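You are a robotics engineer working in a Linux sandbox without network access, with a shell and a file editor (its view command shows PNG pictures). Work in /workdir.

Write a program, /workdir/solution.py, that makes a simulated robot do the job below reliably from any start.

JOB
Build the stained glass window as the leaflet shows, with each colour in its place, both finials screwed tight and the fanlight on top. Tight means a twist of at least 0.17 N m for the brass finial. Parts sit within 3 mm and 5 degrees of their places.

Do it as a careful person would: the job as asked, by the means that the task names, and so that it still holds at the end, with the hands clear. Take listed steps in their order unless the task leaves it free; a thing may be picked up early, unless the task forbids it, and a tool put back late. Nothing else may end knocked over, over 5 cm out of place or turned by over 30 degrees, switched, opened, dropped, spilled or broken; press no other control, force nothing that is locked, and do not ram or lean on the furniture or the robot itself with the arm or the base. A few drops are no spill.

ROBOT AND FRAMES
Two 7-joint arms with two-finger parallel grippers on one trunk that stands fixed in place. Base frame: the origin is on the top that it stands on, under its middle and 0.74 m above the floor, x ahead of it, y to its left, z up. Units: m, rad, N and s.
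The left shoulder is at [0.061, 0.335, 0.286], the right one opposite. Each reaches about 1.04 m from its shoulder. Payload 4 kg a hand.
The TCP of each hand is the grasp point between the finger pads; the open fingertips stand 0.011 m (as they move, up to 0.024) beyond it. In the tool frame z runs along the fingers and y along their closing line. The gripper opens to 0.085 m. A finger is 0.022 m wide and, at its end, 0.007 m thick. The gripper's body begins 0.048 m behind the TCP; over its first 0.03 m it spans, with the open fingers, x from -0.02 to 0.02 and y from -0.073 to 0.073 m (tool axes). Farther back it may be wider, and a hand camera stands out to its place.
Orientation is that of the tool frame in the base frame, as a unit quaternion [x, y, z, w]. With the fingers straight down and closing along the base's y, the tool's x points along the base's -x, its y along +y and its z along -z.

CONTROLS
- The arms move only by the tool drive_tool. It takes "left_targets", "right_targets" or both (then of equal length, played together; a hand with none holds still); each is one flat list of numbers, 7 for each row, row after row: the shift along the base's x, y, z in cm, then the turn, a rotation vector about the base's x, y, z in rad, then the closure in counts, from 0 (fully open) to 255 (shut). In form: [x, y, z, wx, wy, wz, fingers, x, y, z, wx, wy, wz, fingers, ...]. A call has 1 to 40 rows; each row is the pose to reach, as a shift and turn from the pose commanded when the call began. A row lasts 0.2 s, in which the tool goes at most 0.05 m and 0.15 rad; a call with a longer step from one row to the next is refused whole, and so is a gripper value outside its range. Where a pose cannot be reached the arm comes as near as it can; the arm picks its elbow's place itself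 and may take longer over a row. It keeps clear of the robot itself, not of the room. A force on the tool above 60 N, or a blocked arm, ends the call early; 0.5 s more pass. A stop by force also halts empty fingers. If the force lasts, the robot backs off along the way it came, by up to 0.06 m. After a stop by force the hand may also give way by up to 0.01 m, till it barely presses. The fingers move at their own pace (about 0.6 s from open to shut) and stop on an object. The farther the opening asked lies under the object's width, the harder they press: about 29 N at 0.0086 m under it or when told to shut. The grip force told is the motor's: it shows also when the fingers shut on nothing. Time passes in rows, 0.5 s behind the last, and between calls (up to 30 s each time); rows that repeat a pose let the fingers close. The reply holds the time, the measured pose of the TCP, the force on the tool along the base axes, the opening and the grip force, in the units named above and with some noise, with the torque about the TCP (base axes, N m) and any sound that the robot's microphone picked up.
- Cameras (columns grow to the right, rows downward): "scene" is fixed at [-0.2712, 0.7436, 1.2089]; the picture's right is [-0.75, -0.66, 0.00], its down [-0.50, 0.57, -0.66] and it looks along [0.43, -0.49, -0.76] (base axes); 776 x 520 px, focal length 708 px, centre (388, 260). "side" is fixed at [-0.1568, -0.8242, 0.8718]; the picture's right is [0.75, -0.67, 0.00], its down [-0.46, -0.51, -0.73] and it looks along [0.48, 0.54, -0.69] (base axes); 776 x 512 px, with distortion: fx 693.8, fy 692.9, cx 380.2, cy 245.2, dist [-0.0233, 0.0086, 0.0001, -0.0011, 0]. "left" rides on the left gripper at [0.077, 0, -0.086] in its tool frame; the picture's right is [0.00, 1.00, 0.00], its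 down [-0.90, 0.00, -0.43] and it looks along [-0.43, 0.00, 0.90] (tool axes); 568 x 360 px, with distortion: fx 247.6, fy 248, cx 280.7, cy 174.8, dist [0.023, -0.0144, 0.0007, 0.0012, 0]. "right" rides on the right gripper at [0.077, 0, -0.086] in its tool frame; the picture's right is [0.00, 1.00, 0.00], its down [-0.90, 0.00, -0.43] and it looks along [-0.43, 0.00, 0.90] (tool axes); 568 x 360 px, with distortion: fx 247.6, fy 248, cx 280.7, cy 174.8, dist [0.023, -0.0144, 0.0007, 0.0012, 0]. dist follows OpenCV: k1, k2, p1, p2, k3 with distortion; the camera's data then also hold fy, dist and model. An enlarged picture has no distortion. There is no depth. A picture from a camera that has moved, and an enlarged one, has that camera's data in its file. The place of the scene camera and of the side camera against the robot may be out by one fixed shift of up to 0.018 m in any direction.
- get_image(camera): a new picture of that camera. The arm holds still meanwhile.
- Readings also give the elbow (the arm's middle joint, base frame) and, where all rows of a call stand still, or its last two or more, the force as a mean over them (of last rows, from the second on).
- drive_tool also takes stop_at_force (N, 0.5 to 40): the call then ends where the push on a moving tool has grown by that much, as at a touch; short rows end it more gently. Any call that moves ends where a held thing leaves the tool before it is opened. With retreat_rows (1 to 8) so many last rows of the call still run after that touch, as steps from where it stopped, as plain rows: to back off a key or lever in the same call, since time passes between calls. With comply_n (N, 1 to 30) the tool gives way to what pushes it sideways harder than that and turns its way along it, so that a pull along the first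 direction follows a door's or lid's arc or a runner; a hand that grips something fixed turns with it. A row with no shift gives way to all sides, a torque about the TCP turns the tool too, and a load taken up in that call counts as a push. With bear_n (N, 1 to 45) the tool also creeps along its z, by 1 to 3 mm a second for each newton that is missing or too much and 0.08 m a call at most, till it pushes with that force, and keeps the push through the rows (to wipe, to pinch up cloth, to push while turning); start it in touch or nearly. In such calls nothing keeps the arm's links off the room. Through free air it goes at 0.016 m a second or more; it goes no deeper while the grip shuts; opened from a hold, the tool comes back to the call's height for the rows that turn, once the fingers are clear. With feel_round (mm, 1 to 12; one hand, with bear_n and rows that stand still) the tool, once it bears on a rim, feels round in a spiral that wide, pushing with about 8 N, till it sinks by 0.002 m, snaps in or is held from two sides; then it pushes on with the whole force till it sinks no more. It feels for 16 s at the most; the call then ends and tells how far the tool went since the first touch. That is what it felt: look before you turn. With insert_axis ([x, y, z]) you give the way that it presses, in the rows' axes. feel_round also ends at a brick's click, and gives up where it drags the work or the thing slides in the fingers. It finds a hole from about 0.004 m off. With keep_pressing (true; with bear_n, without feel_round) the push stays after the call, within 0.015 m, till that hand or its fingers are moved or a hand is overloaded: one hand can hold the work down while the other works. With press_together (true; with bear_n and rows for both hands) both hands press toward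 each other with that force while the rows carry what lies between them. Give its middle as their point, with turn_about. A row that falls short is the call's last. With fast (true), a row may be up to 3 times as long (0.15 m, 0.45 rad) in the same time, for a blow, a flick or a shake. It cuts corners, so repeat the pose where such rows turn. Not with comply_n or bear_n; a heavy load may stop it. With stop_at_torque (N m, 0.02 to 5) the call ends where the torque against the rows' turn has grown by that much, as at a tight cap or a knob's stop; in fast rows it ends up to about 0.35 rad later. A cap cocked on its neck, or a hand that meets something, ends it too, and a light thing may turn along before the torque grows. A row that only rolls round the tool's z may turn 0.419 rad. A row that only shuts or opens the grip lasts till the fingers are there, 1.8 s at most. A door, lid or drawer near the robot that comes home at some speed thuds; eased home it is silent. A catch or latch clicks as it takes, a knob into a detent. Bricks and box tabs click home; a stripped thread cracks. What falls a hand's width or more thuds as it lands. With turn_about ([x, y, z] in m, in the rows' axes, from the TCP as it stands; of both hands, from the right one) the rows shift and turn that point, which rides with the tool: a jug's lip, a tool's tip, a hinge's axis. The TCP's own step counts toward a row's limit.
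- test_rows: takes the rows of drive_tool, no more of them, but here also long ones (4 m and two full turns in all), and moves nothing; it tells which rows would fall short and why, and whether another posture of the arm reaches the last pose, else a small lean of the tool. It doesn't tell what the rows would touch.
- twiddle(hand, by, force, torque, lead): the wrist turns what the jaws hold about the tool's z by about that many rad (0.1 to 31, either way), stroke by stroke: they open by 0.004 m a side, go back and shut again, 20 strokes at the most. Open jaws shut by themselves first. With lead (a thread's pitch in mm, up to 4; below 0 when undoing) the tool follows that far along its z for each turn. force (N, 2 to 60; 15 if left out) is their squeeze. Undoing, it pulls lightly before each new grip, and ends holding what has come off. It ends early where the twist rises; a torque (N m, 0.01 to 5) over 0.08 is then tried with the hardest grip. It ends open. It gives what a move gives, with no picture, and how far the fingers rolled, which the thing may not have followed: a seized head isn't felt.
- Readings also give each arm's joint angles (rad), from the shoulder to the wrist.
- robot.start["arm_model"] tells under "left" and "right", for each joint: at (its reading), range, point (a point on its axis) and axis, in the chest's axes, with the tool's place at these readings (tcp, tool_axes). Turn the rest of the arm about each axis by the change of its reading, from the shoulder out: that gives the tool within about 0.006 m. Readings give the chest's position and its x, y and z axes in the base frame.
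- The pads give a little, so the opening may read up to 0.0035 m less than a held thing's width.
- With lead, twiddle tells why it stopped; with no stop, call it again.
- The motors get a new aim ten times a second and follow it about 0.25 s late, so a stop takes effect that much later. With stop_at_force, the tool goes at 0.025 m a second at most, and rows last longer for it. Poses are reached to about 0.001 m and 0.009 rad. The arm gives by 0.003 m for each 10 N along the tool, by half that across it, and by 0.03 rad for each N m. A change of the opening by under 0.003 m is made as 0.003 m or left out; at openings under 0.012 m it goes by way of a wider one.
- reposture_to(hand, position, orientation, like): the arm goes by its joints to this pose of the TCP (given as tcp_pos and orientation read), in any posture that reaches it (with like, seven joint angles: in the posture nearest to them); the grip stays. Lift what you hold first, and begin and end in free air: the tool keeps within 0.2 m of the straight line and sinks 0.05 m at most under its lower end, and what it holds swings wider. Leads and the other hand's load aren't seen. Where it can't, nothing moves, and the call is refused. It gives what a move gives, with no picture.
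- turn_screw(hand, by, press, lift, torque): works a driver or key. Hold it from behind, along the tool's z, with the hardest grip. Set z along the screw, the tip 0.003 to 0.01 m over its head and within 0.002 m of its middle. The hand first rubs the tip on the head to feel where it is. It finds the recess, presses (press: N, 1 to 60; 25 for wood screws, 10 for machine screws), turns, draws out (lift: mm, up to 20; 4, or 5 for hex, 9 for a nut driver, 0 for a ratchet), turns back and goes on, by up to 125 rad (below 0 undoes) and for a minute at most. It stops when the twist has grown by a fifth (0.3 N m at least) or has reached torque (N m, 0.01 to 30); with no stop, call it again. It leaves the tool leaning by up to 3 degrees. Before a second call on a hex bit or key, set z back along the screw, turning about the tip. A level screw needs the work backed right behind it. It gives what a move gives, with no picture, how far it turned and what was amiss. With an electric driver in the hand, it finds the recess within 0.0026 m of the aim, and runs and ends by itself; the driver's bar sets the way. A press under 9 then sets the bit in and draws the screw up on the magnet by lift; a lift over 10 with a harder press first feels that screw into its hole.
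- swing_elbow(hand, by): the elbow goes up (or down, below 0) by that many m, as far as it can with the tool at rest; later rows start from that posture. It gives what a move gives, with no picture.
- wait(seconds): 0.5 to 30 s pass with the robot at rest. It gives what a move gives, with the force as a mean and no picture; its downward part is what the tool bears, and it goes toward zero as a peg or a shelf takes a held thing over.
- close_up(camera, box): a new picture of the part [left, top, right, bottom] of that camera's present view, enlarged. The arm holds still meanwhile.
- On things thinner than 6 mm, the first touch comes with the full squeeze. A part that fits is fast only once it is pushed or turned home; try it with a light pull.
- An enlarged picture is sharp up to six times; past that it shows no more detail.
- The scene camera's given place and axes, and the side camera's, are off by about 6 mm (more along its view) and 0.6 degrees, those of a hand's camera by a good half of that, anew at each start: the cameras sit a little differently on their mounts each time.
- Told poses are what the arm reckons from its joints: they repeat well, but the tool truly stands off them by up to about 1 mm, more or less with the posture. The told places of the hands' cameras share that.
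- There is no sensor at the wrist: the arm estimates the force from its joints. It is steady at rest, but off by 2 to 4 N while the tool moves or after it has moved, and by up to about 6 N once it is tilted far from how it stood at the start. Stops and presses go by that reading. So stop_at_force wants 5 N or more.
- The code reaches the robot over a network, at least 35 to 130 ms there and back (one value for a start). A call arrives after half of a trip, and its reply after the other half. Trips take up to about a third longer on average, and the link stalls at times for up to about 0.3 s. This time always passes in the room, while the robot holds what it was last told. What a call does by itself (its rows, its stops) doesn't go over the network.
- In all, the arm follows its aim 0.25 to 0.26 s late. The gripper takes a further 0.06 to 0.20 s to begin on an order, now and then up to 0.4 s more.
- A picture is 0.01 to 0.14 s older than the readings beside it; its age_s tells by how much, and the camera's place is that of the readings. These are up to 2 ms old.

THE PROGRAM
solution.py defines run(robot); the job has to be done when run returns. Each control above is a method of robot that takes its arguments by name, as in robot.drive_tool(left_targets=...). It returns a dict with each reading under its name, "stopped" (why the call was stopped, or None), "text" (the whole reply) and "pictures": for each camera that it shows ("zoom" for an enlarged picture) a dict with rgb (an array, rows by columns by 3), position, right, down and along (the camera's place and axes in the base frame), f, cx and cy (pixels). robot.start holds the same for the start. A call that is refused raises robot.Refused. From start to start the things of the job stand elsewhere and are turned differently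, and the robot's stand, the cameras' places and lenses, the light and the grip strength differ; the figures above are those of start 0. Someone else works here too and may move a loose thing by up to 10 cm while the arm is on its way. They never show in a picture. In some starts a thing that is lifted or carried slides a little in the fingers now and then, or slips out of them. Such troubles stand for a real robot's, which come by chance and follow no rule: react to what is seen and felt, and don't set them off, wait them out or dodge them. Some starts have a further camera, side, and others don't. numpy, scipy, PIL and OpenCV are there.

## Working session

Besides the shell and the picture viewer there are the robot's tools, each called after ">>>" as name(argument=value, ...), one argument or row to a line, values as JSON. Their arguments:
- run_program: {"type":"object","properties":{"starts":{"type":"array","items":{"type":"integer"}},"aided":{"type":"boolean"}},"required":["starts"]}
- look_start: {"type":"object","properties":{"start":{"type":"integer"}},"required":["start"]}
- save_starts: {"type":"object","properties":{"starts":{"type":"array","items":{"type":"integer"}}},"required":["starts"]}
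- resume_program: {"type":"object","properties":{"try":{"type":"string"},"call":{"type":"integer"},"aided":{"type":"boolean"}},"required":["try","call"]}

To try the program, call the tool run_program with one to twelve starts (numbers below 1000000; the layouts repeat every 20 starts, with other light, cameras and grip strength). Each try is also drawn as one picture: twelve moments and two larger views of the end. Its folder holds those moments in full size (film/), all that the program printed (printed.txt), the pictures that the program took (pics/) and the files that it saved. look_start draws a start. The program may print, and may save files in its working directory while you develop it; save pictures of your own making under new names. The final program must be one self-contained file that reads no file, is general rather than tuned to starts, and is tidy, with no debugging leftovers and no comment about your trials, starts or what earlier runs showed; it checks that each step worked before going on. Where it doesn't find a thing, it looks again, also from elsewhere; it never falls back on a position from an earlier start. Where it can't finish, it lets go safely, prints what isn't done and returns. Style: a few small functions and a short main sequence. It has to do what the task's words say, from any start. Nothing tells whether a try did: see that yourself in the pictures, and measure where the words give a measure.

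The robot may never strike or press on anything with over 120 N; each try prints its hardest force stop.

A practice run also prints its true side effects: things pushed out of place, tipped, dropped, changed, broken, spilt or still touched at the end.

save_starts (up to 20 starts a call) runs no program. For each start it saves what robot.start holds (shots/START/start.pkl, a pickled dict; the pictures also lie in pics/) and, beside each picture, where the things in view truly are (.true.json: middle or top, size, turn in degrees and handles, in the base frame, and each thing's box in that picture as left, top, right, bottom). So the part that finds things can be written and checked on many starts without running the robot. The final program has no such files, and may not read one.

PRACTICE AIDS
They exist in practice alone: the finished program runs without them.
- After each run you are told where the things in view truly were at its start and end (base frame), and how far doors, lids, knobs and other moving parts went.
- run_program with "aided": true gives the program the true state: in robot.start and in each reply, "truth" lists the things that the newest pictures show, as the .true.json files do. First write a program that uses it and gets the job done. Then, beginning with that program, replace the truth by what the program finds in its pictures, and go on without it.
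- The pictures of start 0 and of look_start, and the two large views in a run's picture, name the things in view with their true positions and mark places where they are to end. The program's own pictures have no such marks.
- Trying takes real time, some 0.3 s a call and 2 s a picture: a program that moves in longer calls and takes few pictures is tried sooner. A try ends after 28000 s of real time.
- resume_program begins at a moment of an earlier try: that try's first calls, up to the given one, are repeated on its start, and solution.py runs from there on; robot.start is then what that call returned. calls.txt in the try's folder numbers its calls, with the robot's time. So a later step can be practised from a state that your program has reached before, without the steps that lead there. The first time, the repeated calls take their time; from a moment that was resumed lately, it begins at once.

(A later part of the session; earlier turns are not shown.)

```bash
cd /workdir && cat src/4_arm.py src/7_act.py
```

```text
# ---------------------------------------------------------------- arms

WRIST = (0, 0, -310)      # in the tool frame


class Mishap(Exception):
    """Something isn't as expected, and the table has to be looked over anew."""


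def hand_pose(position, yaw, pitch=0.0):
    """Fingers down, then leaned away from the camera by pitch; at yaw 0 the camera is on the robot's side."""
    return shift(*position) @ turn(z=yaw) @ turn(y=180 - pitch)


def fingertip(width):
    """How far the fingertips stand beyond the TCP at an opening."""
    return 24 - 13 * (width / 85) ** 2


def fingers(width, margin=0.0):
    """The moving solids of a gripper in its tool frame."""
    inner, tip, solids = width / 2, fingertip(width), []
    for side in (-1, 1):
        def cut(z, x, near, far):
            return box(x + margin, (side * (near - margin / 3), side * (far + margin)), (z,))
        solids += [np.vstack([cut(tip + margin / 3, 11, inner, inner + 7), cut(tip - 40, 11, inner, inner + 15)]),
                   np.vstack([cut(tip - 40, 11, inner, inner + 15), cut(tip - 54, 19.5, inner, inner + 22),
                              cut(-60, 19.5, inner / 3, 55 + inner / 3), cut(-78, 19.5, 0, 65 + inner / 5)])]
    return solids


@functools.cache
def hand_shape(width):
    """A gripper at an opening, with its camera and the wrist behind it."""
    camera = np.vstack([carry(shift(77, 0, -86) @ turn(y=-25.5), box(22, 22, (-26, 3))), box((30, 40), 15, (-135, -120))])
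    return Shape(*fingers(width), box(20, 36, (-78, -48)), lathe((39, -78), (39, -140)),
                 lathe((48, -140), (60, -370)), camera, spacing=6)


def hand_at(pose, width):
    return Part("hand", pose, shape=hand_shape(round(width)))


class Arm:
    def __init__(self, robot, name):
        self.robot, self.name, self.side = robot, name, 1 if name == "left" else -1
        self.shoulder = np.array([61.0, 335.0 * self.side, 286.0])
        self.camera_error, self.closure, self.held = np.eye(4), 0, None
        self.read(robot.start)
        self.aim = self.pose

    def read(self, reply):
        position, orientation = (reply[f"{self.name}_{key}"] for key in ("tcp_pos", "orientation"))
        self.pose = pose_of(1000 * np.array(position), Rotation.from_quat(orientation))
        self.width, self.joints = 1000 * reply[self.name + "_grip_width"], reply[self.name + "_joint angles"]
        self.elbow = 1000 * np.array(reply[self.name + "_elbow"])
        return reply

    def rows(self, poses):
        steps = [gap(self.aim, pose) for pose in poses]
        return {self.name + "_targets": [float(n) for way, spin in steps for n in (*way / 10, *spin, self.closure)]}

    def posture(self, pose):
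        """For a pose: how far the wrist is from the shoulder, its bearing, and how far the hand is wound on."""
        wrist = carry(pose, WRIST) - self.shoulder
        bearing = np.degrees(np.arctan2(wrist[1], wrist[0]))
        return norm(wrist), bearing, (np.degrees(np.arctan2(-pose[0, 1], pose[1, 1])) - bearing) % 360

    def may_reach(self, pose):
        """Whether a pose is in reach with the elbow up, and not so far across that the arm must dodge the trunk."""
        distance, bearing, winding = self.posture(pose)
        return 240 < distance < 740 and 5 < winding < 350 and bearing * self.side > -70

    def way(self, start, goal, height, upright=False):
        """Up to a height, across and down, with the hand turning the way round that the wrist allows."""
        first, last = (shift(z=max(height - pose[2, 3], 0)) @ pose for pose in (start, goal))
        yaw = sum(self.posture(last)[1:]) - sum(self.posture(first)[1:])
        half = Rotation.from_euler("z", yaw / 2, degrees=True)
        way, spin = gap(turned(first, half), turned(last, half.inv()))
        middle = shift(*way / 2) @ turned(first, Rotation.from_rotvec(spin / 2) * half)
        if upright:
            middle = turned(middle, Rotation.align_vectors([(0, 0, -1)], [middle[:3, 2]])[0])
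        return [first, *[middle] * int(upright or abs(yaw) > 150), last, goal]

    def reaches(self, *path):
        for stride in (1, 1.5, 2.2, 3.3, 5, 8):
            poses = [pose for a, b in zip((self.aim, *path), path) for pose in between(a, b, 40 * stride, 0.13 * stride)]
            if len(poses) <= 40:
                break
        try:
            return "every row is in reach" in self.robot.test_rows(**self.rows(poses))["text"]
        except self.robot.Refused:
            return False

    def move(self, goal, **options):
        """Goes straight to a pose; tells whether something stopped it on the way."""
        poses = between(self.aim, goal, 40, 0.13)
        reply = self.read(self.robot.drive_tool(**self.rows(poses), **options))
        short = bool(reply["stopped"] or "out of reach" in reply["text"])
        self.aim = self.pose if short else goal
        if self.held and self.width < 2:
            raise Mishap(f"the {self.held} slipped out of the fingers")
        return short

    def touch(self, goal, force=7):
        """Goes gently toward a pose; tells whether it met something."""
        return self.move(goal, stop_at_force=force)

    def feel(self, goal, within):
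        """Like touch, but tries on where it stops early, as one stop alone can be a jolt in the force reading."""
        return self.touch(goal) and (norm(gap(self.pose, goal)[0]) < within or self.touch(goal))

    def follow(self, *path):
        for pose in path:
            way, spin = gap(self.aim, pose)
            if (norm(way) > 0.2 or norm(spin) > 0.002) and self.move(pose) and self.touch(pose, 10):
                raise Mishap(f"the {self.name} arm was held up on its way")

    def open(self, width):
        """Sets the opening; 0 grips."""
        self.closure = max(round(255 - 3 * width), 0)
        self.read(self.robot.drive_tool(**self.rows([self.aim])))

    def twiddle(self, by, torque):
        """Screws in what is between the fingers; returns why it stopped."""
        reply = self.read(self.robot.twiddle(hand=self.name, by=by, force=15, torque=torque, lead=1.0))
        self.aim = self.pose
        return reply["stopped"] or ""

    def park(self):
        """Rises and stands aside with the elbow up, over the table if laden; tells whether it got there."""
        rest = hand_pose((400, 300 * self.side, 450) if self.held else (300, 620 * self.side, 430), 180)
        for via in (self.aim[:2, 3], (480, 200 * self.side), (480, 420 * self.side)):
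            if norm(gap(self.pose, rest)[0]) > 10:
                self.move(shift(*via - self.aim[:2, 3], max(rest[2, 3] - self.aim[2, 3], 0)) @ self.aim)
                with contextlib.suppress(self.robot.Refused):
                    reply = self.read(self.robot.reposture_to(
                        hand=self.name, position=(rest[:3, 3] / 1000).tolist(), like=[-0.6, 0.2, 0.0, 1.25, 0.0, 1.7, 0.8],
                        orientation=Rotation.from_matrix(rest[:3, :3]).as_quat().tolist()))
                    self.aim = self.pose if reply["stopped"] else rest
        return norm(gap(self.pose, rest)[0]) <= 10

    def raise_elbow(self):
        """Brings the elbow back over the line from shoulder to wrist, where the forearm is clear of everything."""
        normal = np.cross(self.elbow - self.shoulder, carry(self.pose, WRIST) - self.shoulder)
        if abs(normal[2]) > 0.4 * norm(normal):
            with contextlib.suppress(self.robot.Refused):
                self.read(self.robot.swing_elbow(hand=self.name, by=0.3))

    def unwind(self):
        """Starts from a fresh posture where the upper arm's joints have drifted round."""
        if abs(self.joints[0]) > 2 or abs(self.joints[2]) > 1.5:
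            self.park()

    def look(self):
        return View(self.robot.get_image(camera=self.name)["pictures"][self.name], self)


# ---------------------------------------------------------------- handling parts

ENGAGED = {"bar": 12, "pane": 15, "rail": 21, "finial": 2.5, "fanlight": 5}      # by how much a part has to go past its entry
# How freely a part's pose between the pads is fitted, in mm and degrees. The camera can't tell how low the fanlight hangs.
PLAY = {"bar": (0.5, 0.4, 6, 0.15, 0.2, 0.3), "pane": (0.5, 0.7, 6, 0.7, 0.3, 0.3), "finial": (0.3, 0.7, 6, 2, 0.3, 0.3),
        "rail": (0.02, 0.02, 6, 0.02, 0.02, 0.02), "slot": (2, 4, 1, 0.02, 0.02, 0.02), "fanlight": (0.3, 1, 0.02, 0.02, 0.1, 0.1)}
# Where a part can be stood beside its place: how far across, how far toward the middle, and how high.
RIM = {"bar": (0, 18, SILL_TOP), "rail": (8, 0, 206), "finial": (0, 20, RAIL_TOP), "fanlight": (6, 0, 204)}
TIGHT = 0.25      # N m
NUDGES = [(0, 0), (0, 1), (0, -1), (-1, 0), (1, 0), (-1, 1), (-1, -1), (1, 1), (1, -1), (0, 2), (0, -2)]


def look_round(bench, plan):
    """Pictures of a part from both sides and from where the hand sets out to take it."""
    arm, hover, views = plan.arm, plan.hand @ HOVER, []
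    arm.open(plan.grip.opening)
    out = max(carry(inv(hover) @ plan.part.pose, plan.part.shape.corners)[:, 0].max() - 55, 0)      # to see a long part's end
    beside = (hover @ shift(x, y, -z) for x, y in ((out, 90), (0, -90), (out, -90), (60 + out, 0), (-60, 0)) for z in (25, 80))
    beside = (pose for pose in beside if arm.may_reach(pose) and bench.clear(arm, [hand_at(pose, arm.width)], 12))
    for pose in beside:
        if len(views) < 2 and all(norm(view.told[:3, 3] - carry(pose, (77, 0, -86))) > 70 for view in views) and bench.go(arm, pose):
            views.append(arm.look())
    bench.travel(arm, hover, plan.hand)
    return views + [arm.look()]


def inspect(bench, place, parts):
    """Picks out a part for a place and makes sure of where and what it is; returns the plan for it."""
    plan, views = first_plan(bench, place, parts), []
    part = plan.part
    try:
        for _ in range(3):
            views += look_round(bench, plan)
            quality = identify(part, views, bench.in_sight(plan.arm))
            if quality < 0.4:
                break
            before, plan = plan, first_plan(bench, place, [part])
            way, spin = gap(before.hand, plan.hand)
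            if norm(way) < 10 and norm(spin) < 0.15:
                break
    finally:
        bench.tried.append(plan)
    if quality < 0.55:
        raise Mishap(f"the {part} is not where it was")
    if part.colour and glass_colour(part, views, bench.loose) not in (part.colour, None):
        raise Mishap(f"the {part} is of another colour")
    return plan


def release(arm):
    """Opens the fingers, at first just a little so that the part settles between them, and draws them back."""
    part, arm.held, width = arm.held, None, arm.width
    if part.bearer is arm:
        part.put(part.pose, None)
    arm.open(width + 4)
    arm.open(width + 16)
    arm.move(arm.aim @ HOVER)


def get_round(arm, plan):
    """Brings the open fingers round a part; tells whether they got far enough."""
    def gets_to(goal):
        return not arm.feel(goal, 6) or norm(gap(arm.pose, goal)[0]) < 6

    if hand_at(plan.hand, plan.grip.width).bottom > plan.part.bottom + 2:
        return gets_to(plan.hand)
    if gets_to(shift(z=12) @ plan.hand) and arm.touch(shift(z=-8) @ plan.hand):      # feel for the ground
        arm.follow(shift(z=1 + fingertip(plan.grip.width) - fingertip(arm.width)) @ arm.aim)      # closing fingers reach farther
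    contact = plan.hand @ plan.held @ plan.grip.contact
    return hand_at(arm.aim, plan.grip.width).bottom < contact[2, 3] + 0.5


def pick(bench, plan, lift):
    """Grips a part and lifts it by so much, or takes it over from the other hand; tells whether it did."""
    arm, part, width = plan.arm, plan.part, plan.grip.width
    arm.open(plan.grip.opening)
    bench.travel(arm, plan.hand @ HOVER, plan.hand)
    if not get_round(arm, plan):
        arm.follow(arm.aim @ HOVER)
        bench.tried.append(plan)
        return False
    arm.open(0)
    if abs(arm.width - width) > 4.5:
        raise Mishap(f"the fingers missed the {part}")
    giver, off = part.bearer, carry(inv(plan.hand), arm.pose[:3, 3]) * (1, 0, 1)
    part.bearer, part.local, arm.held = arm, shift(*-off) @ plan.held, part
    part.home = None if giver else part.pose
    if giver:
        release(giver)
        giver.park()
    else:
        arm.follow(shift(z=lift) @ arm.aim)
    return True


def see_held(bench, arm, view):
    """Measures how a part sits in the hand; it may have slid down in the fingers."""
    part, slot = arm.held, Part("slot", arm.held.local, arm)
    if part.kind == "rail" and fit(slot, [view], [], PLAY["slot"], reach=7) > 0.5:
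        part.local = slot.local
    pads = carry(inv(part.local), (0, 0, fingertip(arm.width) - 12))
    poses = [shift(z=-slide) @ part.pose for slide in ((0,) if part.kind == "fanlight" else (0, 5, 10, 15))]
    return best_fit(part, poses, [view], bench.in_sight(arm), PLAY[part.kind], pivot=pads, reach=4)


def set_down(bench, arm, goal):
    """Lowers the held part until it stands, and lets go."""
    bench.travel(arm, shift(z=40) @ goal @ inv(arm.held.local))
    arm.feel(shift(z=-4) @ goal @ inv(arm.held.local), 8)
    release(arm)


def look_at_window(bench, arm, hand, *onward):
    """Takes a picture from beside the window, abreast of a pose of the hand, and measures the frame in it."""
    aside = bench.frame.pose[:3, 0] * (-100 if bench.frame.pose[0, 3] > 330 else 100)
    try:
        bench.travel(arm, shift(*aside) @ hand, *onward)
    except Mishap:
        bench.travel(arm, shift(*-aside) @ hand, *onward)
    view = arm.look()
    if fit(bench.frame, [view], bench.in_sight(arm), (1.5, 0.3, 0.2, 0.02, 0.02, 0.2), reach=4) < 0.4:
        raise Mishap("the frame is not where it was")
    return view


def leaning(bench, place, view):
    """How far the mouth of a place is off, as the bars beside a pane lean or the rail sits with its play."""
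    off, slot = np.zeros(3), Part("slot", shift(z=POST_TOP), bench.frame)
    if place.kind == "fanlight" and fit(slot, [view], [view.arm.held], (1, 1.5, 0.02, 0.02, 0.02, 0.3), reach=3) > 0.6:
        off = slot.local[:3, 3] * (1, 1, 0)
    for bar in bench.built:
        if place.kind == "pane" and bar.kind == "bar" and abs(bar.local[1, 3] - place.local[1, 3]) < PITCH:
            seen = Part("bar", bar.local, bench.frame)
            fit(seen, [view], [thing for thing in bench.in_sight(view.arm) if thing is not bar],
                (0.1, 0.1, 0.1, 1, 1, 0.1), pivot=(0, 0, 15), reach=4)
            off += carry(seen.local - bar.local, (0, 0, 174)) * (0.5, 0.5, 0)
    return off


def sound(arm, rim):
    """Stands the held part on the rim of its place, where the hand should be at this pose, to tell how low it hangs."""
    arm.follow(shift(z=28) @ rim)
    if arm.feel(shift(z=-15) @ rim, 19):
        arm.held.put(shift(z=rim[2, 3] - 0.5 - arm.pose[2, 3]) @ arm.held.pose, arm)
    arm.follow(shift(z=18) @ arm.aim)


def lower_in(bench, arm, place, goal, nudge):
    """Measures, then feels the held part into its place; tells whether it went in."""
    def hand(x, y, z):
        return bench.frame.pose @ shift(x, place.local[1, 3] + y, z) @ inv(arm.held.local)

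    entry, final = ENTRY[place.kind], (inv(bench.frame.pose) @ goal)[2, 3]
    view = look_at_window(bench, arm, hand(0, 0, entry + 30), hand(0, 0, entry + 30), hand(0, 0, final))
    if see_held(bench, arm, view) < 0.3:
        raise Mishap(f"the {place} sits askew in the fingers")
    x, y, _ = leaning(bench, place, view)
    if place.kind in RIM:
        across, inward, level = RIM[place.kind]
        sound(arm, hand(x + across, y - np.copysign(inward, place.local[1, 3]), level))
    else:
        arm.follow(hand(x, y, entry + 28))
    for dx, dy in np.array(NUDGES) * nudge:
        arm.follow(hand(x + dx, y + dy, entry + 8))
        if place.kind != "pane":
            arm.touch(hand(x + dx, y + dy, final - 12))
        elif not arm.touch(hand(x + dx, y + dy, max(final, entry - 30))):
            arm.touch(hand(0, 0, final))
        if (inv(bench.frame.pose) @ arm.held.pose)[2, 3] < entry - ENGAGED[place.kind]:
            return True
        arm.follow(shift(z=8) @ arm.aim)
    arm.follow(hand(x, y, entry + 30))
    return False


def screw_on(arm):
    """Turns the held finial down its stud; tells whether it came tight."""
    for _ in range(7):
        why = arm.twiddle(31, TIGHT)
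        if "torque asked for" in why:
            arm.twiddle(0.7, TIGHT + 0.1)      # as firm as the pads allow, since the wrist's reading is coarse
            return True
        if "nothing" in why:
            break
    return False


def is_filled(bench, arm, place):
    """Looks whether a part sits in a place."""
    hand = hand_pose(carry(bench.frame.pose, (0, place.local[1, 3], 320 if place.kind in ("finial", "fanlight") else 260)), 90)
    hand = min((hand, turned(hand, Rotation.from_euler("z", np.pi))), key=lambda pose: norm(gap(arm.aim, pose)[1]))
    return sits(bench, place, [look_at_window(bench, arm, hand)], 0.45)


def install(bench, plan, place):
    """Takes a part to its place and makes sure that it sits there."""
    arm = plan.arm
    on_stud = place.kind == "finial" and norm(plan.part.middle - place.middle) < 12
    if not pick(bench, plan, 0 if on_stud else 40):
        return
    if not on_stud and not any(lower_in(bench, arm, place, plan.goal, nudge) for nudge in (1.5, 2.2, 1.0)):
        raise Mishap(f"the {place} does not go in")
    fast = place.kind != "finial" or screw_on(arm)
    release(arm)
    if not (fast and is_filled(bench, arm, place)):
        raise Mishap(f"the {place} does not sit in its place")
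    bench.accept(place)


def advance(bench, place):
    """One pick and place toward filling a place."""
    parts = [part for part in bench.loose if str(part) == str(place)]
    parts = [part for part in parts if part.bearer or norm(part.middle - place.middle) < 12] or parts
    plan = inspect(bench, place, parts)
    if plan.purpose == "build":
        install(bench, plan, place)
    elif pick(bench, plan, 40):
        if plan.purpose == "set down":
            set_down(bench, plan.arm, plan.goal)
        else:
            bench.travel(plan.arm, plan.goal @ inv(plan.held))


def put_away(bench, arm):
    """Sets the held part back where it was taken from, else on a free spot, else straight down."""
    part = arm.held
    goals = [shift(*spot - (*part.middle[:2], part.bottom)) @ part.pose for spot in free_spots(bench, arm)]
    for goal in goals if part.home is None else [part.home] + goals:
        with contextlib.suppress(Mishap):
            return set_down(bench, arm, goal)
        if arm.width < 2:
            return None
    arm.touch(shift(z=-part.bottom - 4) @ arm.aim)
    return release(arm)


def let_go(bench):
    """Puts down whatever the hands hold, and takes them away."""
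    for arm in sorted(bench.arms, key=lambda arm: bool(arm.held)):
        if arm.held and arm.width > 2:
            put_away(bench, arm)
        arm.held = None
        arm.open(max(arm.width, 22))
        arm.park()
        arm.open(85)


def build(robot):
    bench, mishaps, stale = Bench(robot), 0, True
    while bench.open_places and mishaps < 25 and len(bench.tried) < 15:
        try:
            if stale:
                let_go(bench)
                survey(bench, 40 * bool(mishaps) + mishaps)
                stale = False
            else:
                advance(bench, bench.open_places[0])
        except (Mishap, robot.Refused) as mishap:
            print(mishap)
            stale, mishaps = True, mishaps + 1
    with contextlib.suppress(Mishap, robot.Refused):
        let_go(bench)
    print("Not done: " + ", ".join(map(str, bench.open_places)) if bench.open_places else "The window is built.")
```

```bash
cd /workdir && ./mk && cat exp/hooks.py exp/mix.py sm pr
```

```text
# ======================= dev hooks =======================
import pickle, time, traceback
np.set_printoptions(precision=2, suppress=True, linewidth=200)
LOG, STATE = [], dict(tag="", truth=None, time=0, calls=0, bench=None, seen={})
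def six(T): return np.r_[T[:3,3], Rotation.from_matrix(T[:3,:3]).as_rotvec(degrees=True)]
def say(*a): print("#%d t=%.0f" % (STATE["calls"], STATE["time"]), *a)
class Spy:
    def __init__(s, robot): s._r = robot; s.start = robot.start; s.Refused = robot.Refused
    def __getattr__(s, name):
        f = getattr(s._r, name)
        def call(**kw):
            STATE["calls"] += 1
            try: r = f(**kw)
            except s.Refused as e:
                say("   REFUSED", name, str(e)[:200]); raise
            if "time" in r: STATE["time"] = r["time"]
            if r.get("truth"): STATE["truth"] = r["truth"]
            if name in ("swing_elbow", "reposture_to"):
                a = next(a for a in STATE["bench"].arms if a.name == kw["hand"])
                if name == "swing_elbow" or abs(a.joints[0]) > 2 or abs(a.joints[2]) > 1.5: say("    posture", name, a.name, np.array(a.joints), a.elbow, "->", np.array(r[a.name + "_joint angles"]), np.array(r[a.name + "_elbow"]) * 1000, "tcp moved", (np.array(r[a.name + "_tcp_pos"]) * 1000 - a.pose[:3, 3]).round(1))
            if name != "test_rows":
                extra = [l for l in r["text"].split("\n") if l.startswith("heard") or "out of reach" in l]
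                if name == "twiddle": extra = [l for l in r["text"].split("\n") if "rolled" in l or "heard" in l] + [r[kw["hand"] + "_tcp_pos"].__repr__()]
                if r.get("stopped") or extra: say("   ", name, (r.get("stopped") or "")[:70], [e[:260] for e in extra])
            elif "every row is in reach" not in r["text"]: say("    unreachable:", r["text"][:110].replace("\n", " "))
            return r
        return call
def scene(b): return [(p.kind, p.pose, p.colour, getattr(p.bearer, "name", None) or getattr(p.bearer, "kind", None), p.local) for p in [b.frame, b.leaflet, *b.built, *b.loose] if p] if b else []
OUT = open("log.pks", "wb")
def flush():
    if LOG and LOG[-1]: pickle.dump(LOG[-1], OUT); OUT.flush(); LOG[-1] = None
_view_init = View.__init__
def _logged(self, picture, arm):
    _view_init(self, picture, arm); self.index = len(LOG)
    flush()
    LOG.append(dict(tag=STATE["tag"], hand=arm.name, pose=arm.pose, width=arm.width, pic=picture, error=arm.camera_error, truth=STATE["truth"], call=STATE["calls"], time=STATE["time"], before=scene(STATE["bench"])))
View.__init__ = _logged
_bench_init = Bench.__init__
def _bi(self, robot): _bench_init(self, robot); STATE["bench"] = self
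Bench.__init__ = _bi
def wrap(name, before=None, after=None, tag=False):
    f = globals()[name]
    def g(*a, **k):
        old = STATE["tag"]
        if tag: STATE["tag"] = name
        memo = before(*a, **k) if before else None
        try: r = f(*a, **k)
        finally:
            STATE["tag"] = old
            if tag and LOG and LOG[-1]: LOG[-1].setdefault("after", scene(STATE["bench"]))
        if after: after(r, memo, *a, **k)
        return r
    globals()[name] = g
def true_off(part):
    c = [(norm(np.array(t["centre"]) * 1000 - part.middle), t) for t in STATE["truth"] or [] if part.kind in t["name"]]
    if not c: return ""
    d, t = min(c, key=lambda e: e[0])
    return "true-est %s tilt %s" % (np.array(t["centre"]) * 1000 - part.middle, t.get("tilt")) if d < 40 else "no truth near"
QUAL = []
wrap("fit", after=lambda r, m, part, *a, **k: QUAL.append(round(float(r), 2)))
wrap("identify", after=lambda r, m, p, *a: setattr(p, "quality", float(r)))
wrap("sits", after=lambda r, m, b, p, v, n: len(v) > 1 and say("sits in survey", p, r, QUAL[-1]))
wrap("sweep", tag=True); wrap("calibrate", tag=True, after=lambda r, m, arm, frame, v: say("calibrated", arm.name, round(r, 2), six(arm.camera_error), six(frame.pose)))
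def _surveyed(r, m, b, stray):
    say("survey: frame", six(b.frame.pose)[[0, 1, 5]], "leaflet", six(b.leaflet.pose)[[0, 1, 5]], len(b.loose), "loose of", len(b.open_places), "pic", len(LOG) - 1)
    for p in b.loose:
        if p.kind not in ("pane", "bar") or p.pose[2, 2] < .99 or getattr(p, "quality", 1) < .6: say("    ", p, p.middle.round(), "up", p.pose[:3, 2], round(getattr(p, "quality", 0), 2), true_off(p))
wrap("survey", after=_surveyed, tag=True)
wrap("advance", before=lambda b, place: say("==== place", place, place.local[1:3, 3]))
wrap("look_round", tag=True)
def _ident(r, m, part, views, others):
    if STATE["tag"] == "inspect":
        say("inspected", part, "q", round(r, 2), "moved", (part.middle - m[0]).round(1), "turned", round(angle(m[1][:3, 2], part.pose[:3, 2])), round(angle(m[1][:3, 0], part.pose[:3, 0])), "up", part.pose[:3, 2], true_off(part), "pics", views[0].index, views[-1].index)
        LOG[-1]["after"] = scene(STATE["bench"])
wrap("identify", before=lambda p, *a: (p.middle, p.pose), after=_ident)
wrap("inspect", tag=True)
wrap("pick", tag=True, before=lambda b, p, lift: say("pick", p.arm.name, p.part, p.part.middle.round(), p.purpose, "approach", p.hand[:3, 2], "cam", p.hand[:3, 0], "goal", p.goal[:3, 3].round()), after=lambda r, m, b, p, lift: say("picked w=%.1f" % p.arm.width, "off plan", (inv(p.held) @ p.part.local)[:3, 3]) if r else print("fingers blocked"))
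wrap("look_at_window", before=lambda b, *a: b.frame.pose, after=lambda r, m, b, *a: say("   frame q", QUAL[-1], "moved", six(inv(m) @ b.frame.pose)[[0, 1, 2, 5]], "pic", r.index))
wrap("see_held", before=lambda b, arm, v: arm.held.local, after=lambda r, m, b, arm, v: say("   held q", round(r, 2), "moved", six(inv(m) @ arm.held.local), true_off(arm.held)))
wrap("leaning", after=lambda r, m, b, place, v: place.kind == "pane" and say("   lean", r[:2]))
wrap("lower_in", tag=True, after=lambda r, m, b, arm, place, *a: say("   in" if r else "   NOT IN", (inv(place.pose) @ arm.held.pose)[:3, 3]))
wrap("is_filled", tag=True, after=lambda r, m, b, arm, place: say("   filled" if r else "   NOT FILLED", "q", QUAL[-1], true_off(place)))
wrap("set_down", tag=True, before=lambda b, arm, goal: say("set down", arm.held, six(goal)))
wrap("sound", before=lambda arm, *a: arm.held.local, after=lambda r, m, arm, *a: say("   sounded", six(inv(m) @ arm.held.local)[:3]))
wrap("screw_on", after=lambda r, m, *a: say("   screwed", r))
def dump():
    flush(); print("peak MB", __import__("resource").getrusage(0).ru_maxrss // 1024, "cpu", round(time.process_time())); print("\n" * 3000)
class Enough(BaseException): pass
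def _limit(b):
    STATE["n"] = STATE.get("n", 0) + 1
    if STATE["n"] > LIMIT: raise Enough
wrap("let_go", before=_limit)
def run(robot):
    t = time.time()
    try: build(Spy(robot))
    except Enough: print("ENOUGH")
    except Exception: traceback.print_exc(file=__import__("sys").stdout)
    finally: print("real", round(time.time() - t)); dump()
LIMIT = 3
SIG = {3: [0.4593, 0.0213, 0.3645, 0.5229, -0.4934, 0.2881], 8: [0.4533, 0.0794, 0.3074, 0.5299, -0.4812, 0.2873], 5: [0.4566, 0.0515, 0.3643, 0.4543, -0.2987, 0.3228], 17: [0.4588, 0.0398, 0.3653, 0.4572, -0.3583, 0.2929], 9: [0.5435, 0.0061, 0.2894, 0.5049, -0.4498, 0.2736], 2: [0.5378, 0.0776, 0.3122, 0.379, -0.2605, 0.3465], 11: [0.3691, 0.0736, 0.3563, 0.4027, -0.3653, 0.2998], 13: [0.4599, 0.0005, 0.3643, 0.4377, -0.3226, 0.3169], 6: [0.541, 0.0521, 0.2983, 0.3858, -0.2519, 0.3588], 14: [0.4561, 0.0597, 0.3651, 0.5077, -0.3961, 0.257], 19: [0.4566, 0.0536, 0.3643, 0.3925, -0.3764, 0.35], 7: [0.4583, -0.0374, 0.3652, 0.4793, -0.439, 0.3248], 0: [0.5366, 0.0851, 0.306, 0.308, -0.7236, 0.264], 10: [0.4563, 0.0556, 0.3648, 0.4268, -0.338, 0.2957], 18: [0.4525, 0.081, 0.3542, 0.4563, -0.2966, 0.2706], 15: [0.5406, 0.0546, 0.303, 0.3707, -0.2718, 0.3554], 12: [0.54, 0.0641, 0.31, 0.397, -0.3714, 0.3364], 16: [0.452, 0.0817, 0.3415, 0.4473, -0.3088, 0.2758], 4: [0.459, 0.03, 0.3644, 0.5381, -0.407, 0.2942], 1: [0.4598, 0.0068, 0.3649, 0.46, -0.4017, 0.3641]}
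LIMIT, MODE, DROPS = 12, {}, Counter()
_run = run
def run(robot):
    here = np.r_[robot.start["left_tcp_pos"], robot.start["right_tcp_pos"]]
    MODE.update(next((MODES[k] for k in SIG if k in MODES and norm(here - SIG[k]) < 0.002), MODES.get("*", {})))
    _run(robot)
_see = see_held
def see_held(bench, arm, view):
    kind = arm.held.kind
    DROPS[kind] += 1
    if DROPS[kind] in MODE.get("drop", {}).get(kind, ()):
        say("DROPPING", kind); print("dropped on purpose")
        arm.robot.drive_tool(**{arm.name + "_targets": [0, 0, 0, 0, 0, 0, 150] * 2})
        arm.open(0); arm.move(shift(z=5) @ arm.aim)
    return _see(bench, arm, view)
_advance = advance
def advance(bench, place):
    fallen = any(p.kind == "pane" and p.pose[2, 2] < 0.9 for p in bench.loose)
    if place.kind in MODE.get("skip", ()) and (place.kind != "pane" or len(bench.built) >= 3 + MODE.get("panes", 0) and not fallen):
        bench.open_places[:] = [p for p in bench.open_places if p.kind != place.kind]
        return
    _advance(bench, place)
def _torque(r, m, arm):
    if not (r and MODE.get("torque")): return
    arm.open(0)
    base = arm.pose
    for a in (0, .01, .02, .03, .045, .06, .09, .12, 0.1):
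        goal = base @ turn(z=np.degrees(a))
        rep = arm.read(arm.robot.drive_tool(**arm.rows([goal] * 4))); arm.aim = goal
        say("    torque test", a, "turned %.3f" % np.radians(six(inv(base) @ arm.pose)[5]), rep[arm.name + "_ft_torque"])
wrap("screw_on", after=_torque)
_advance2, NADV = advance, [0]
def advance(bench, place):
    NADV[0] += 1
    what = MODE.get("fool", {}).get(NADV[0])
    if what:
        say("FOOLING", what); print("fooled on purpose")
        for p in ([bench.frame] if what[0] == "frame" else [p for p in bench.loose if p.kind == what[0]]):
            p.local = shift(*what[1:3]) @ p.local @ turn(z=what[3])
    _advance2(bench, place)
#!/usr/bin/env python3
# sm RUN [context]: compact summary of runs
import sys,glob,re
n=int(sys.argv[2]) if len(sys.argv)>2 else 2
for d in sorted(glob.glob(f'/workdir/runs/{sys.argv[1]}*'),key=lambda d:(d.split('_')[0],int(d.split('start')[-1].split('_')[0]))):
    L=[l.rstrip() for l in open(d+'/printed.txt') if l.strip()]
    said={};seq=[];out=[];last=0;keep=[]
    for l in L:
        m=re.match(r'#(\d+) t=(\d+) +(.*)',l)
        if not m:
            if l.startswith(('real','peak')): seq.append(l.replace('peak MB','MB')); continue
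            if l.startswith('The window'): seq.append('BUILT'); continue
            said[l]=said.get(l,0)+1
            if said[l]>2: keep=[]; seq.append('!'); continue
            out+=['      '+k[:175] for k in keep[-n:] if n]+['   !! '+l[:200]]; keep=[]; seq.append('!'); continue
        c,t,s=int(m[1]),m[2],m[3]
        if not re.match(r'frame q|unreachable|posture|drive_tool stopped in row \d+ \(\w+ hand\): the force|twiddle  ',s): keep.append(re.sub(' +',' ',l))
        if s.startswith('held q'):
            last=c; v=[float(x) for x in re.search(r'\[(.*?)\]',s)[1].split()]
            if abs(v[2])>4: seq.append('s%.0f'%-v[2])
        if s.startswith('sounded'): last=c; seq.append('snd'+re.search(r'\[(.*?)\]',s)[1].split()[2])
        if s.startswith('pick '): kind=re.search('bar|pane|rail|finial|fanlight',s)[0][:2]; seq+=[kind+':'+p for p in('set down','hand over') if p in s]
        if s.startswith('in '): k=(c-last-2)//3; seq.append(kind+(str(k) if k>0 else ''))
        if s.startswith('NOT IN'): seq.append(kind+'X')
    print(d.split('/')[-1],'t='+t,' '.join(seq)); 
    for o in out: print(o)
#!/bin/bash
# pr RUN [grep -v pattern]
for d in /workdir/runs/$1*; do echo "--- $d"; grep -v '^$' $d/printed.txt | grep -v "${2:-^$}" | cut -c1-${W:-200}; done
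```

>>> run_program(
  starts=[60,61,62,63,64,65],
)

```text
start 60: the program ran to its end; ended at 1623 s after 1331 calls; force stops 0; side effects: none; picture: runs/029_start60/film.png
truly, at the start (base frame, m): orosi window frame middle [0.391, 0.028, 0.103], turned -90.0 degrees; grooved bar middle [0.39, 0.37, 0.102], turned -90.0 degrees; grooved bar middle [0.39, 0.31, 0.102], turned -90.0 degrees; grooved bar middle [0.39, 0.25, 0.102], turned -90.0 degrees; red pane middle [0.405, -0.42, 0.033], turned -90.0 degrees; blue pane middle [0.405, -0.5, 0.033], turned -90.0 degrees; blue pane middle [0.48, -0.5, 0.033], turned -90.0 degrees; red pane middle [0.48, -0.34, 0.033], turned -90.0 degrees; yellow pane middle [0.33, -0.34, 0.033], turned -90.0 degrees; green pane middle [0.255, -0.42, 0.033], turned -90.0 degrees; green pane middle [0.33, -0.42, 0.033], turned -90.0 degrees; yellow pane middle [0.48, -0.42, 0.033], turned -90.0 degrees; blue pane middle [0.405, -0.34, 0.033], turned -90.0 degrees; red pane middle [0.255, -0.34, 0.033], turned -90.0 degrees; red pane middle [0.33, -0.5, 0.033], turned -90.0 degrees; blue pane middle [0.254, -0.5, 0.033], turned -90.0 degrees
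truly, at the end (base frame, m): orosi window frame middle [0.391, 0.028, 0.103], turned -90.0 degrees; grooved bar middle [0.391, 0.028, 0.1], turned -90.0 degrees; grooved bar middle [0.391, -0.033, 0.1], turned -91.0 degrees; grooved bar middle [0.391, 0.089, 0.1], turned -90.0 degrees; red pane middle [0.405, -0.42, 0.033], turned -90.0 degrees; blue pane middle [0.39, -0.002, 0.055], turned -90.0 degrees; blue pane middle [0.391, 0.058, 0.055], turned -91.0 degrees; red pane middle [0.391, -0.063, 0.055], turned -89.0 degrees; yellow pane middle [0.391, -0.064, 0.105], turned -90.0 degrees; green pane middle [0.282, -0.401, 0.016], turned -87.0 degrees; green pane middle [0.391, -0.002, 0.105], turned -90.0 degrees; yellow pane middle [0.48, -0.42, 0.033], turned -90.0 degrees; blue pane middle [0.405, -0.34, 0.033], turned -90.0 degrees; red pane middle [0.255, -0.34, 0.033], turned -90.0 degrees; red pane middle [0.391, 0.12, 0.055], turned -89.0 degrees; blue pane middle [0.255, -0.5, 0.033], turned -90.0 degrees

start 61: the program ran to its end; ended at 1589 s after 1151 calls; force stops 0; side effects: none; picture: runs/029_start61/film.png
truly, at the start (base frame, m): orosi window frame middle [0.38, -0.03, 0.103], turned -90.0 degrees; grooved bar middle [0.39, 0.32, 0.102], turned -90.0 degrees; grooved bar middle [0.39, 0.26, 0.102], turned -90.0 degrees; grooved bar middle [0.39, 0.2, 0.102], turned -90.0 degrees; red pane middle [0.405, -0.47, 0.033], turned -90.0 degrees; blue pane middle [0.405, -0.55, 0.033], turned -90.0 degrees; blue pane middle [0.48, -0.55, 0.033], turned -90.0 degrees; red pane middle [0.48, -0.39, 0.033], turned -90.0 degrees; yellow pane middle [0.33, -0.39, 0.033], turned -90.0 degrees; green pane middle [0.254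, -0.47, 0.033], turned -90.0 degrees; green pane middle [0.33, -0.47, 0.033], turned -90.0 degrees; yellow pane middle [0.48, -0.47, 0.033], turned -90.0 degrees; blue pane middle [0.405, -0.39, 0.033], turned -90.0 degrees; red pane middle [0.255, -0.39, 0.033], turned -90.0 degrees; red pane middle [0.33, -0.55, 0.033], turned -90.0 degrees; blue pane middle [0.254, -0.55, 0.033], turned -90.0 degrees
truly, at the end (base frame, m): orosi window frame middle [0.38, -0.03, 0.103], turned -90.0 degrees; grooved bar middle [0.38, -0.03, 0.099], turned -91.0 degrees; grooved bar middle [0.38, 0.031, 0.099], turned -90.0 degrees; grooved bar middle [0.38, -0.091, 0.099], turned -90.0 degrees; red pane middle [0.38, -0.061, 0.155], turned -91.0 degrees; blue pane middle [0.38, 0.001, 0.055], turned -90.0 degrees; blue pane middle [0.38, -0.122, 0.155], turned -91.0 degrees; red pane middle [0.38, 0.062, 0.055], turned -90.0 degrees; yellow pane middle [0.38, -0.121, 0.105], turned -90.0 degrees; green pane middle [0.381, 0.0, 0.105], turned -90.0 degrees; green pane middle [0.38, -0.06, 0.105], turned -90.0 degrees; yellow pane middle [0.381, 0.062, 0.105], turned -90.0 degrees; blue pane middle [0.381, 0.061, 0.155], turned -90.0 degrees; red pane middle [0.381, 0.0, 0.155], turned -90.0 degrees; red pane middle [0.38, -0.121, 0.055], turned -90.0 degrees; blue pane middle [0.38, -0.06, 0.055], turned -90.0 degrees

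start 62: the program ran to its end; ended at 1548 s after 1021 calls; force stops 0; side effects: none; picture: runs/029_start62/film.png
truly, at the start (base frame, m): orosi window frame middle [0.393, 0.028, 0.103], turned -93.0 degrees; grooved bar middle [0.39, 0.37, 0.102], turned -90.0 degrees; grooved bar middle [0.39, 0.31, 0.102], turned -90.0 degrees; grooved bar middle [0.39, 0.25, 0.102], turned -90.0 degrees; red pane middle [0.405, -0.42, 0.033], turned -90.0 degrees; blue pane middle [0.405, -0.5, 0.033], turned -90.0 degrees; blue pane middle [0.48, -0.5, 0.033], turned -90.0 degrees; red pane middle [0.48, -0.34, 0.033], turned -90.0 degrees; yellow pane middle [0.33, -0.34, 0.033], turned -90.0 degrees; green pane middle [0.255, -0.42, 0.033], turned -90.0 degrees; green pane middle [0.33, -0.42, 0.033], turned -90.0 degrees; yellow pane middle [0.48, -0.42, 0.033], turned -90.0 degrees; blue pane middle [0.405, -0.34, 0.033], turned -90.0 degrees; red pane middle [0.255, -0.34, 0.033], turned -90.0 degrees; red pane middle [0.33, -0.5, 0.033], turned -90.0 degrees; blue pane middle [0.254, -0.5, 0.033], turned -90.0 degrees
truly, at the end (base frame, m): orosi window frame middle [0.393, 0.028, 0.103], turned -93.0 degrees; grooved bar middle [0.393, 0.028, 0.099], turned -93.0 degrees; grooved bar middle [0.396, 0.089, 0.099], turned -93.0 degrees; grooved bar middle [0.39, -0.033, 0.099], turned -93.0 degrees; red pane middle [0.392, -0.002, 0.155], turned -92.0 degrees; blue pane middle [0.391, -0.002, 0.055], turned -92.0 degrees; blue pane middle [0.389, -0.064, 0.155], turned -93.0 degrees; red pane middle [0.397, 0.12, 0.055], turned -93.0 degrees; yellow pane middle [0.389, -0.064, 0.105], turned -93.0 degrees; green pane middle [0.394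, 0.058, 0.105], turned -93.0 degrees; green pane middle [0.392, -0.002, 0.105], turned -93.0 degrees; yellow pane middle [0.398, 0.119, 0.105], turned -93.0 degrees; blue pane middle [0.397, 0.12, 0.155], turned -93.0 degrees; red pane middle [0.394, 0.058, 0.155], turned -93.0 degrees; red pane middle [0.389, -0.063, 0.055], turned -93.0 degrees; blue pane middle [0.394, 0.059, 0.055], turned -93.0 degrees

start 63: the program ran to its end; ended at 1387 s after 884 calls; force stops 0; side effects: none; picture: runs/029_start63/film.png
truly, at the start (base frame, m): orosi window frame middle [0.38, 0.02, 0.103], turned -90.0 degrees; grooved bar middle [0.39, 0.37, 0.102], turned -90.0 degrees; grooved bar middle [0.39, 0.31, 0.102], turned -90.0 degrees; grooved bar middle [0.39, 0.25, 0.102], turned -90.0 degrees; red pane middle [0.405, -0.42, 0.033], turned -90.0 degrees; blue pane middle [0.405, -0.5, 0.033], turned -90.0 degrees; blue pane middle [0.48, -0.5, 0.033], turned -90.0 degrees; red pane middle [0.48, -0.34, 0.033], turned -90.0 degrees; yellow pane middle [0.33, -0.34, 0.033], turned -90.0 degrees; green pane middle [0.255, -0.42, 0.033], turned -90.0 degrees; green pane middle [0.33, -0.42, 0.033], turned -90.0 degrees; yellow pane middle [0.48, -0.42, 0.033], turned -90.0 degrees; blue pane middle [0.405, -0.34, 0.033], turned -90.0 degrees; red pane middle [0.255, -0.34, 0.033], turned -90.0 degrees; red pane middle [0.33, -0.5, 0.033], turned -90.0 degrees; blue pane middle [0.254, -0.5, 0.033], turned -90.0 degrees
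truly, at the end (base frame, m): orosi window frame middle [0.38, 0.02, 0.103], turned -90.0 degrees; grooved bar middle [0.38, -0.041, 0.099], turned -90.0 degrees; grooved bar middle [0.38, 0.081, 0.099], turned -90.0 degrees; grooved bar middle [0.38, 0.02, 0.099], turned -90.0 degrees; red pane middle [0.379, -0.011, 0.155], turned -90.0 degrees; blue pane middle [0.38, -0.011, 0.055], turned -90.0 degrees; blue pane middle [0.38, 0.051, 0.055], turned -90.0 degrees; red pane middle [0.379, 0.111, 0.055], turned -90.0 degrees; yellow pane middle [0.379, -0.072, 0.105], turned -90.0 degrees; green pane middle [0.38, 0.05, 0.105], turned -90.0 degrees; green pane middle [0.38, -0.011, 0.105], turned -90.0 degrees; yellow pane middle [0.38, 0.111, 0.105], turned -90.0 degrees; blue pane middle [0.38, 0.111, 0.155], turned -90.0 degrees; red pane middle [0.38, 0.05, 0.155], turned -90.0 degrees; red pane middle [0.379, -0.072, 0.055], turned -91.0 degrees; blue pane middle [0.379, -0.072, 0.155], turned -90.0 degrees

start 64: the program ran to its end; ended at 1516 s after 975 calls; force stops 0; side effects: none; picture: runs/029_start64/film.png
truly, at the start (base frame, m): orosi window frame middle [0.391, 0.025, 0.103], turned -89.0 degrees; grooved bar middle [0.39, 0.37, 0.102], turned -90.0 degrees; grooved bar middle [0.39, 0.31, 0.102], turned -90.0 degrees; grooved bar middle [0.39, 0.25, 0.102], turned -90.0 degrees; red pane middle [0.405, -0.42, 0.033], turned -90.0 degrees; blue pane middle [0.405, -0.5, 0.033], turned -90.0 degrees; blue pane middle [0.48, -0.5, 0.033], turned -90.0 degrees; red pane middle [0.48, -0.34, 0.033], turned -90.0 degrees; yellow pane middle [0.33, -0.34, 0.033], turned -90.0 degrees; green pane middle [0.255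, -0.42, 0.033], turned -90.0 degrees; green pane middle [0.33, -0.42, 0.033], turned -90.0 degrees; yellow pane middle [0.48, -0.42, 0.033], turned -90.0 degrees; blue pane middle [0.405, -0.34, 0.033], turned -90.0 degrees; red pane middle [0.255, -0.34, 0.033], turned -90.0 degrees; red pane middle [0.33, -0.5, 0.033], turned -90.0 degrees; blue pane middle [0.254, -0.5, 0.033], turned -90.0 degrees
truly, at the end (base frame, m): orosi window frame middle [0.391, 0.025, 0.103], turned -89.0 degrees; grooved bar middle [0.389, 0.086, 0.099], turned -89.0 degrees; grooved bar middle [0.391, 0.025, 0.099], turned -89.0 degrees; grooved bar middle [0.392, -0.036, 0.099], turned -89.0 degrees; red pane middle [0.392, -0.006, 0.155], turned -89.0 degrees; blue pane middle [0.39, 0.055, 0.055], turned -89.0 degrees; blue pane middle [0.389, 0.116, 0.155], turned -89.0 degrees; red pane middle [0.392, -0.067, 0.055], turned -89.0 degrees; yellow pane middle [0.393, -0.067, 0.105], turned -89.0 degrees; green pane middle [0.391, 0.055, 0.105], turned -89.0 degrees; green pane middle [0.392, -0.006, 0.105], turned -89.0 degrees; yellow pane middle [0.389, 0.116, 0.105], turned -89.0 degrees; blue pane middle [0.393, -0.067, 0.155], turned -89.0 degrees; red pane middle [0.391, 0.055, 0.155], turned -89.0 degrees; red pane middle [0.389, 0.116, 0.055], turned -89.0 degrees; blue pane middle [0.391, -0.006, 0.055], turned -89.0 degrees

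start 65: the program ran to its end; ended at 1897 s after 1335 calls; force stops 0; side effects: none; picture: runs/029_start65/film.png
truly, at the start (base frame, m): orosi window frame middle [0.38, 0.02, 0.103], turned -90.0 degrees; grooved bar middle [0.39, 0.37, 0.102], turned -90.0 degrees; grooved bar middle [0.39, 0.31, 0.102], turned -90.0 degrees; grooved bar middle [0.39, 0.25, 0.102], turned -90.0 degrees; red pane middle [0.405, -0.42, 0.033], turned -90.0 degrees; blue pane middle [0.405, -0.5, 0.033], turned -90.0 degrees; blue pane middle [0.48, -0.5, 0.033], turned -90.0 degrees; red pane middle [0.48, -0.34, 0.033], turned -90.0 degrees; yellow pane middle [0.33, -0.34, 0.033], turned -90.0 degrees; green pane middle [0.255, -0.42, 0.033], turned -90.0 degrees; green pane middle [0.33, -0.42, 0.033], turned -90.0 degrees; yellow pane middle [0.48, -0.42, 0.033], turned -90.0 degrees; blue pane middle [0.405, -0.34, 0.033], turned -90.0 degrees; red pane middle [0.255, -0.34, 0.033], turned -90.0 degrees; red pane middle [0.33, -0.5, 0.033], turned -90.0 degrees; blue pane middle [0.254, -0.5, 0.033], turned -90.0 degrees
truly, at the end (base frame, m): orosi window frame middle [0.379, 0.02, 0.103], turned -90.0 degrees; grooved bar middle [0.379, 0.081, 0.099], turned -90.0 degrees; grooved bar middle [0.379, 0.02, 0.099], turned -90.0 degrees; grooved bar middle [0.38, -0.041, 0.099], turned -90.0 degrees; red pane middle [0.379, 0.111, 0.055], turned -90.0 degrees; blue pane middle [0.379, -0.011, 0.055], turned -90.0 degrees; blue pane middle [0.38, 0.05, 0.055], turned -90.0 degrees; red pane middle [0.38, -0.072, 0.055], turned -90.0 degrees; yellow pane middle [0.379, 0.112, 0.105], turned -90.0 degrees; green pane middle [0.379, 0.05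, 0.105], turned -90.0 degrees; green pane middle [0.379, -0.011, 0.105], turned -90.0 degrees; yellow pane middle [0.379, -0.072, 0.105], turned -90.0 degrees; blue pane middle [0.379, 0.111, 0.155], turned -90.0 degrees; red pane middle [0.379, 0.05, 0.155], turned -90.0 degrees; red pane middle [0.379, -0.011, 0.155], turned -90.0 degrees; blue pane middle [0.379, -0.072, 0.155], turned -90.0 degrees
```

```bash
cd /workdir && ./sm 029 3
```

```text
029_start60 t=1623 ! snd0.18 ba snd1.86 ba ba:hand over snd0.6 ba pa s6 pa pa s17 pa s13 pa pa s12 paX paX paX ! ! ! ! ! ! ! ! ! ! ! ! real 2175 MB 251 cpu 437
      #106 t=176 pick left bar [391. 250. 101.] build approach [ 0. 0. -1.] cam [-0.04 -1. -0. ] goal [390. -32. 6.]
      #112 t=184 picked w=18.0 off plan [0. 0.65 0.49]
      #116 t=190 drive_tool stopped in row 4 (left hand): the held thing left the tool; the comman ['heard: thud']
   !! the bar slipped out of the fingers
      #664 t=788 held q 0.45 moved [-0.03 -0.02 -0. -0.01 0.02 -0.02]
      #664 t=788 lean [0.26 0.33]
      #699 t=821 NOT IN [ -0.45 -0.95 128.93]
   !! the green pane does not go in
      #773 t=906 rail [355. 458. 22.] up [-0.07 -0.01 1. ] 0.82
      #773 t=906 red pane [ 402. -421. 32.] up [0.08 0.02 1. ] 0.58
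      #773 t=906 ==== place green pane [30.25 80. ]
   !! no green pane is found within reach
      #835 t=987 rail [355. 458. 21.] up [-0.07 -0.01 1. ] 0.82
      #835 t=987 yellow pane [ 479. -421. 32.] up [ 0.02 -0.02 1. ] 0.57
      #835 t=987 ==== place green pane [30.25 80. ]
   !! no green pane is found within reach
   !! ENOUGH
029_start61 t=1579 snd-0.35 ba s11 snd9.09 ba snd0.36 ba pa pa pa pa pa pa pa pa pa pa pa pa ra:hand over snd-0.01 ra fi:set down snd0.42 fi fi:set down fi:set down snd0.33 fi snd-1.73 fa2 BUILT real 2398 MB 264 cpu 192
029_start62 t=1539 snd-0.17 ba snd-0.88 ba snd0.11 ba pa pa pa pa pa pa pa pa pa pa pa pa snd0.14 ra fi:set down fi:set down snd-0.54 fi fi:set down fi:set down snd1.26 fi snd-1.17 fa3 BUILT real 2457 MB 253 cpu 334
029_start63 t=1378 s10 snd8.61 ba1 snd0. ba s10 snd8. ba3 pa pa pa pa pa pa pa pa pa pa pa pa ! snd0.76 ra snd0.95 fi snd-0.9 fi3 snd-1.12 fa BUILT real 1968 MB 259 cpu 164
      #670 t=785 ==== place rail [ 0. 180.]
      #685 t=808 inspected rail q 0.9 moved [ 0.1 -0.6 -0.1] turned 3 3 up [0.03 0. 1. ] pics 106 108
      #686 t=808 pick left rail [344. 367. 20.] build approach [-0. -0. -1.] cam [-0.06 -1. 0. ] goal [379. 20. 180.]
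   !! fingers blocked
029_start64 t=1506 snd0.73 ba snd0.3 ba s9 snd7.84 ba1 pa pa pa pa pa pa pa pa pa pa pa pa snd0.64 ra fi:set down snd-0.58 fi fi:set down fi:set down snd-0.31 fi snd-0.98 fa BUILT real 2216 MB 256 cpu 214
029_start65 t=1888 s11 snd10.4 ba s10 snd6.27 ba s13 snd0. ba pa pa pa ! pa ! pa pa ! pa pa pa pa pa ! pa snd2.04 ra snd0.16 fi fi:set down ! fi:set down fi:set down snd0.83 fi snd-0.78 fa BUILT real 2668 MB 265 cpu 272
      #323 t=418 inspected red pane q 0.92 moved [0.4 1.3 0.6] turned 0 0 up [ 0. -0. 1.] pics 58 60
      #324 t=418 pick right red pane [ 330. -500. 32.] build approach [ 0. 0. -1.] cam [-0. -1. -0.] goal [380. 111. 80.]
      #330 t=426 drive_tool stopped in row 2 (right hand): the held thing left the tool; the comma []
   !! the red pane slipped out of the fingers
      #442 t=558 inspected yellow pane q 0.88 moved [-0.1 1. 1.9] turned 0 0 up [-0. 0. 1.] pics 84 86
      #443 t=558 pick right yellow pane [ 330. -340. 32.] build approach [-0. -0. -1.] cam [-0. -1. 0.] goal [380. -71. 80.]
      #449 t=567 drive_tool stopped in row 2 (right hand): the held thing left the tool; the comma []
   !! the yellow pane slipped out of the fingers
      #584 t=726 ==== place green pane [30.25 80. ]
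      #601 t=744 inspected green pane q 0.88 moved [-0. 2. 0.8] turned 3 1 up [-0.01 -0.01 1. ] pics 115 117
      #602 t=744 pick right green pane [ 255. -420. 32.] build approach [ 0. 0.27 -0.96] cam [-0. -0.96 -0.27] goal [380. 50. 115.]
   !! the green pane slipped out of the fingers
      #857 t=1030 filled q 0.76
      #857 t=1030 ==== place blue pane [ 90.75 130. ]
      #870 t=1039 inspected blue pane q 0.36 moved [-6.4 1. -3.1] turned 8 5 up [ 0.01 -0.14 0.99] pics 161 163
   !! the blue pane is not where it was
      #1087 t=1464 picked w=24.0 off plan [-0. 9.68 -0.26]
      #1087 t=1464 set down finial [510.03 79.59 12.66 -90. 0. 0. ]
      #1090 t=1467 drive_tool stopped in row 6 (left hand): the held thing left the tool; the comman ['heard: thud']
   !! the finial slipped out of the fingers
```

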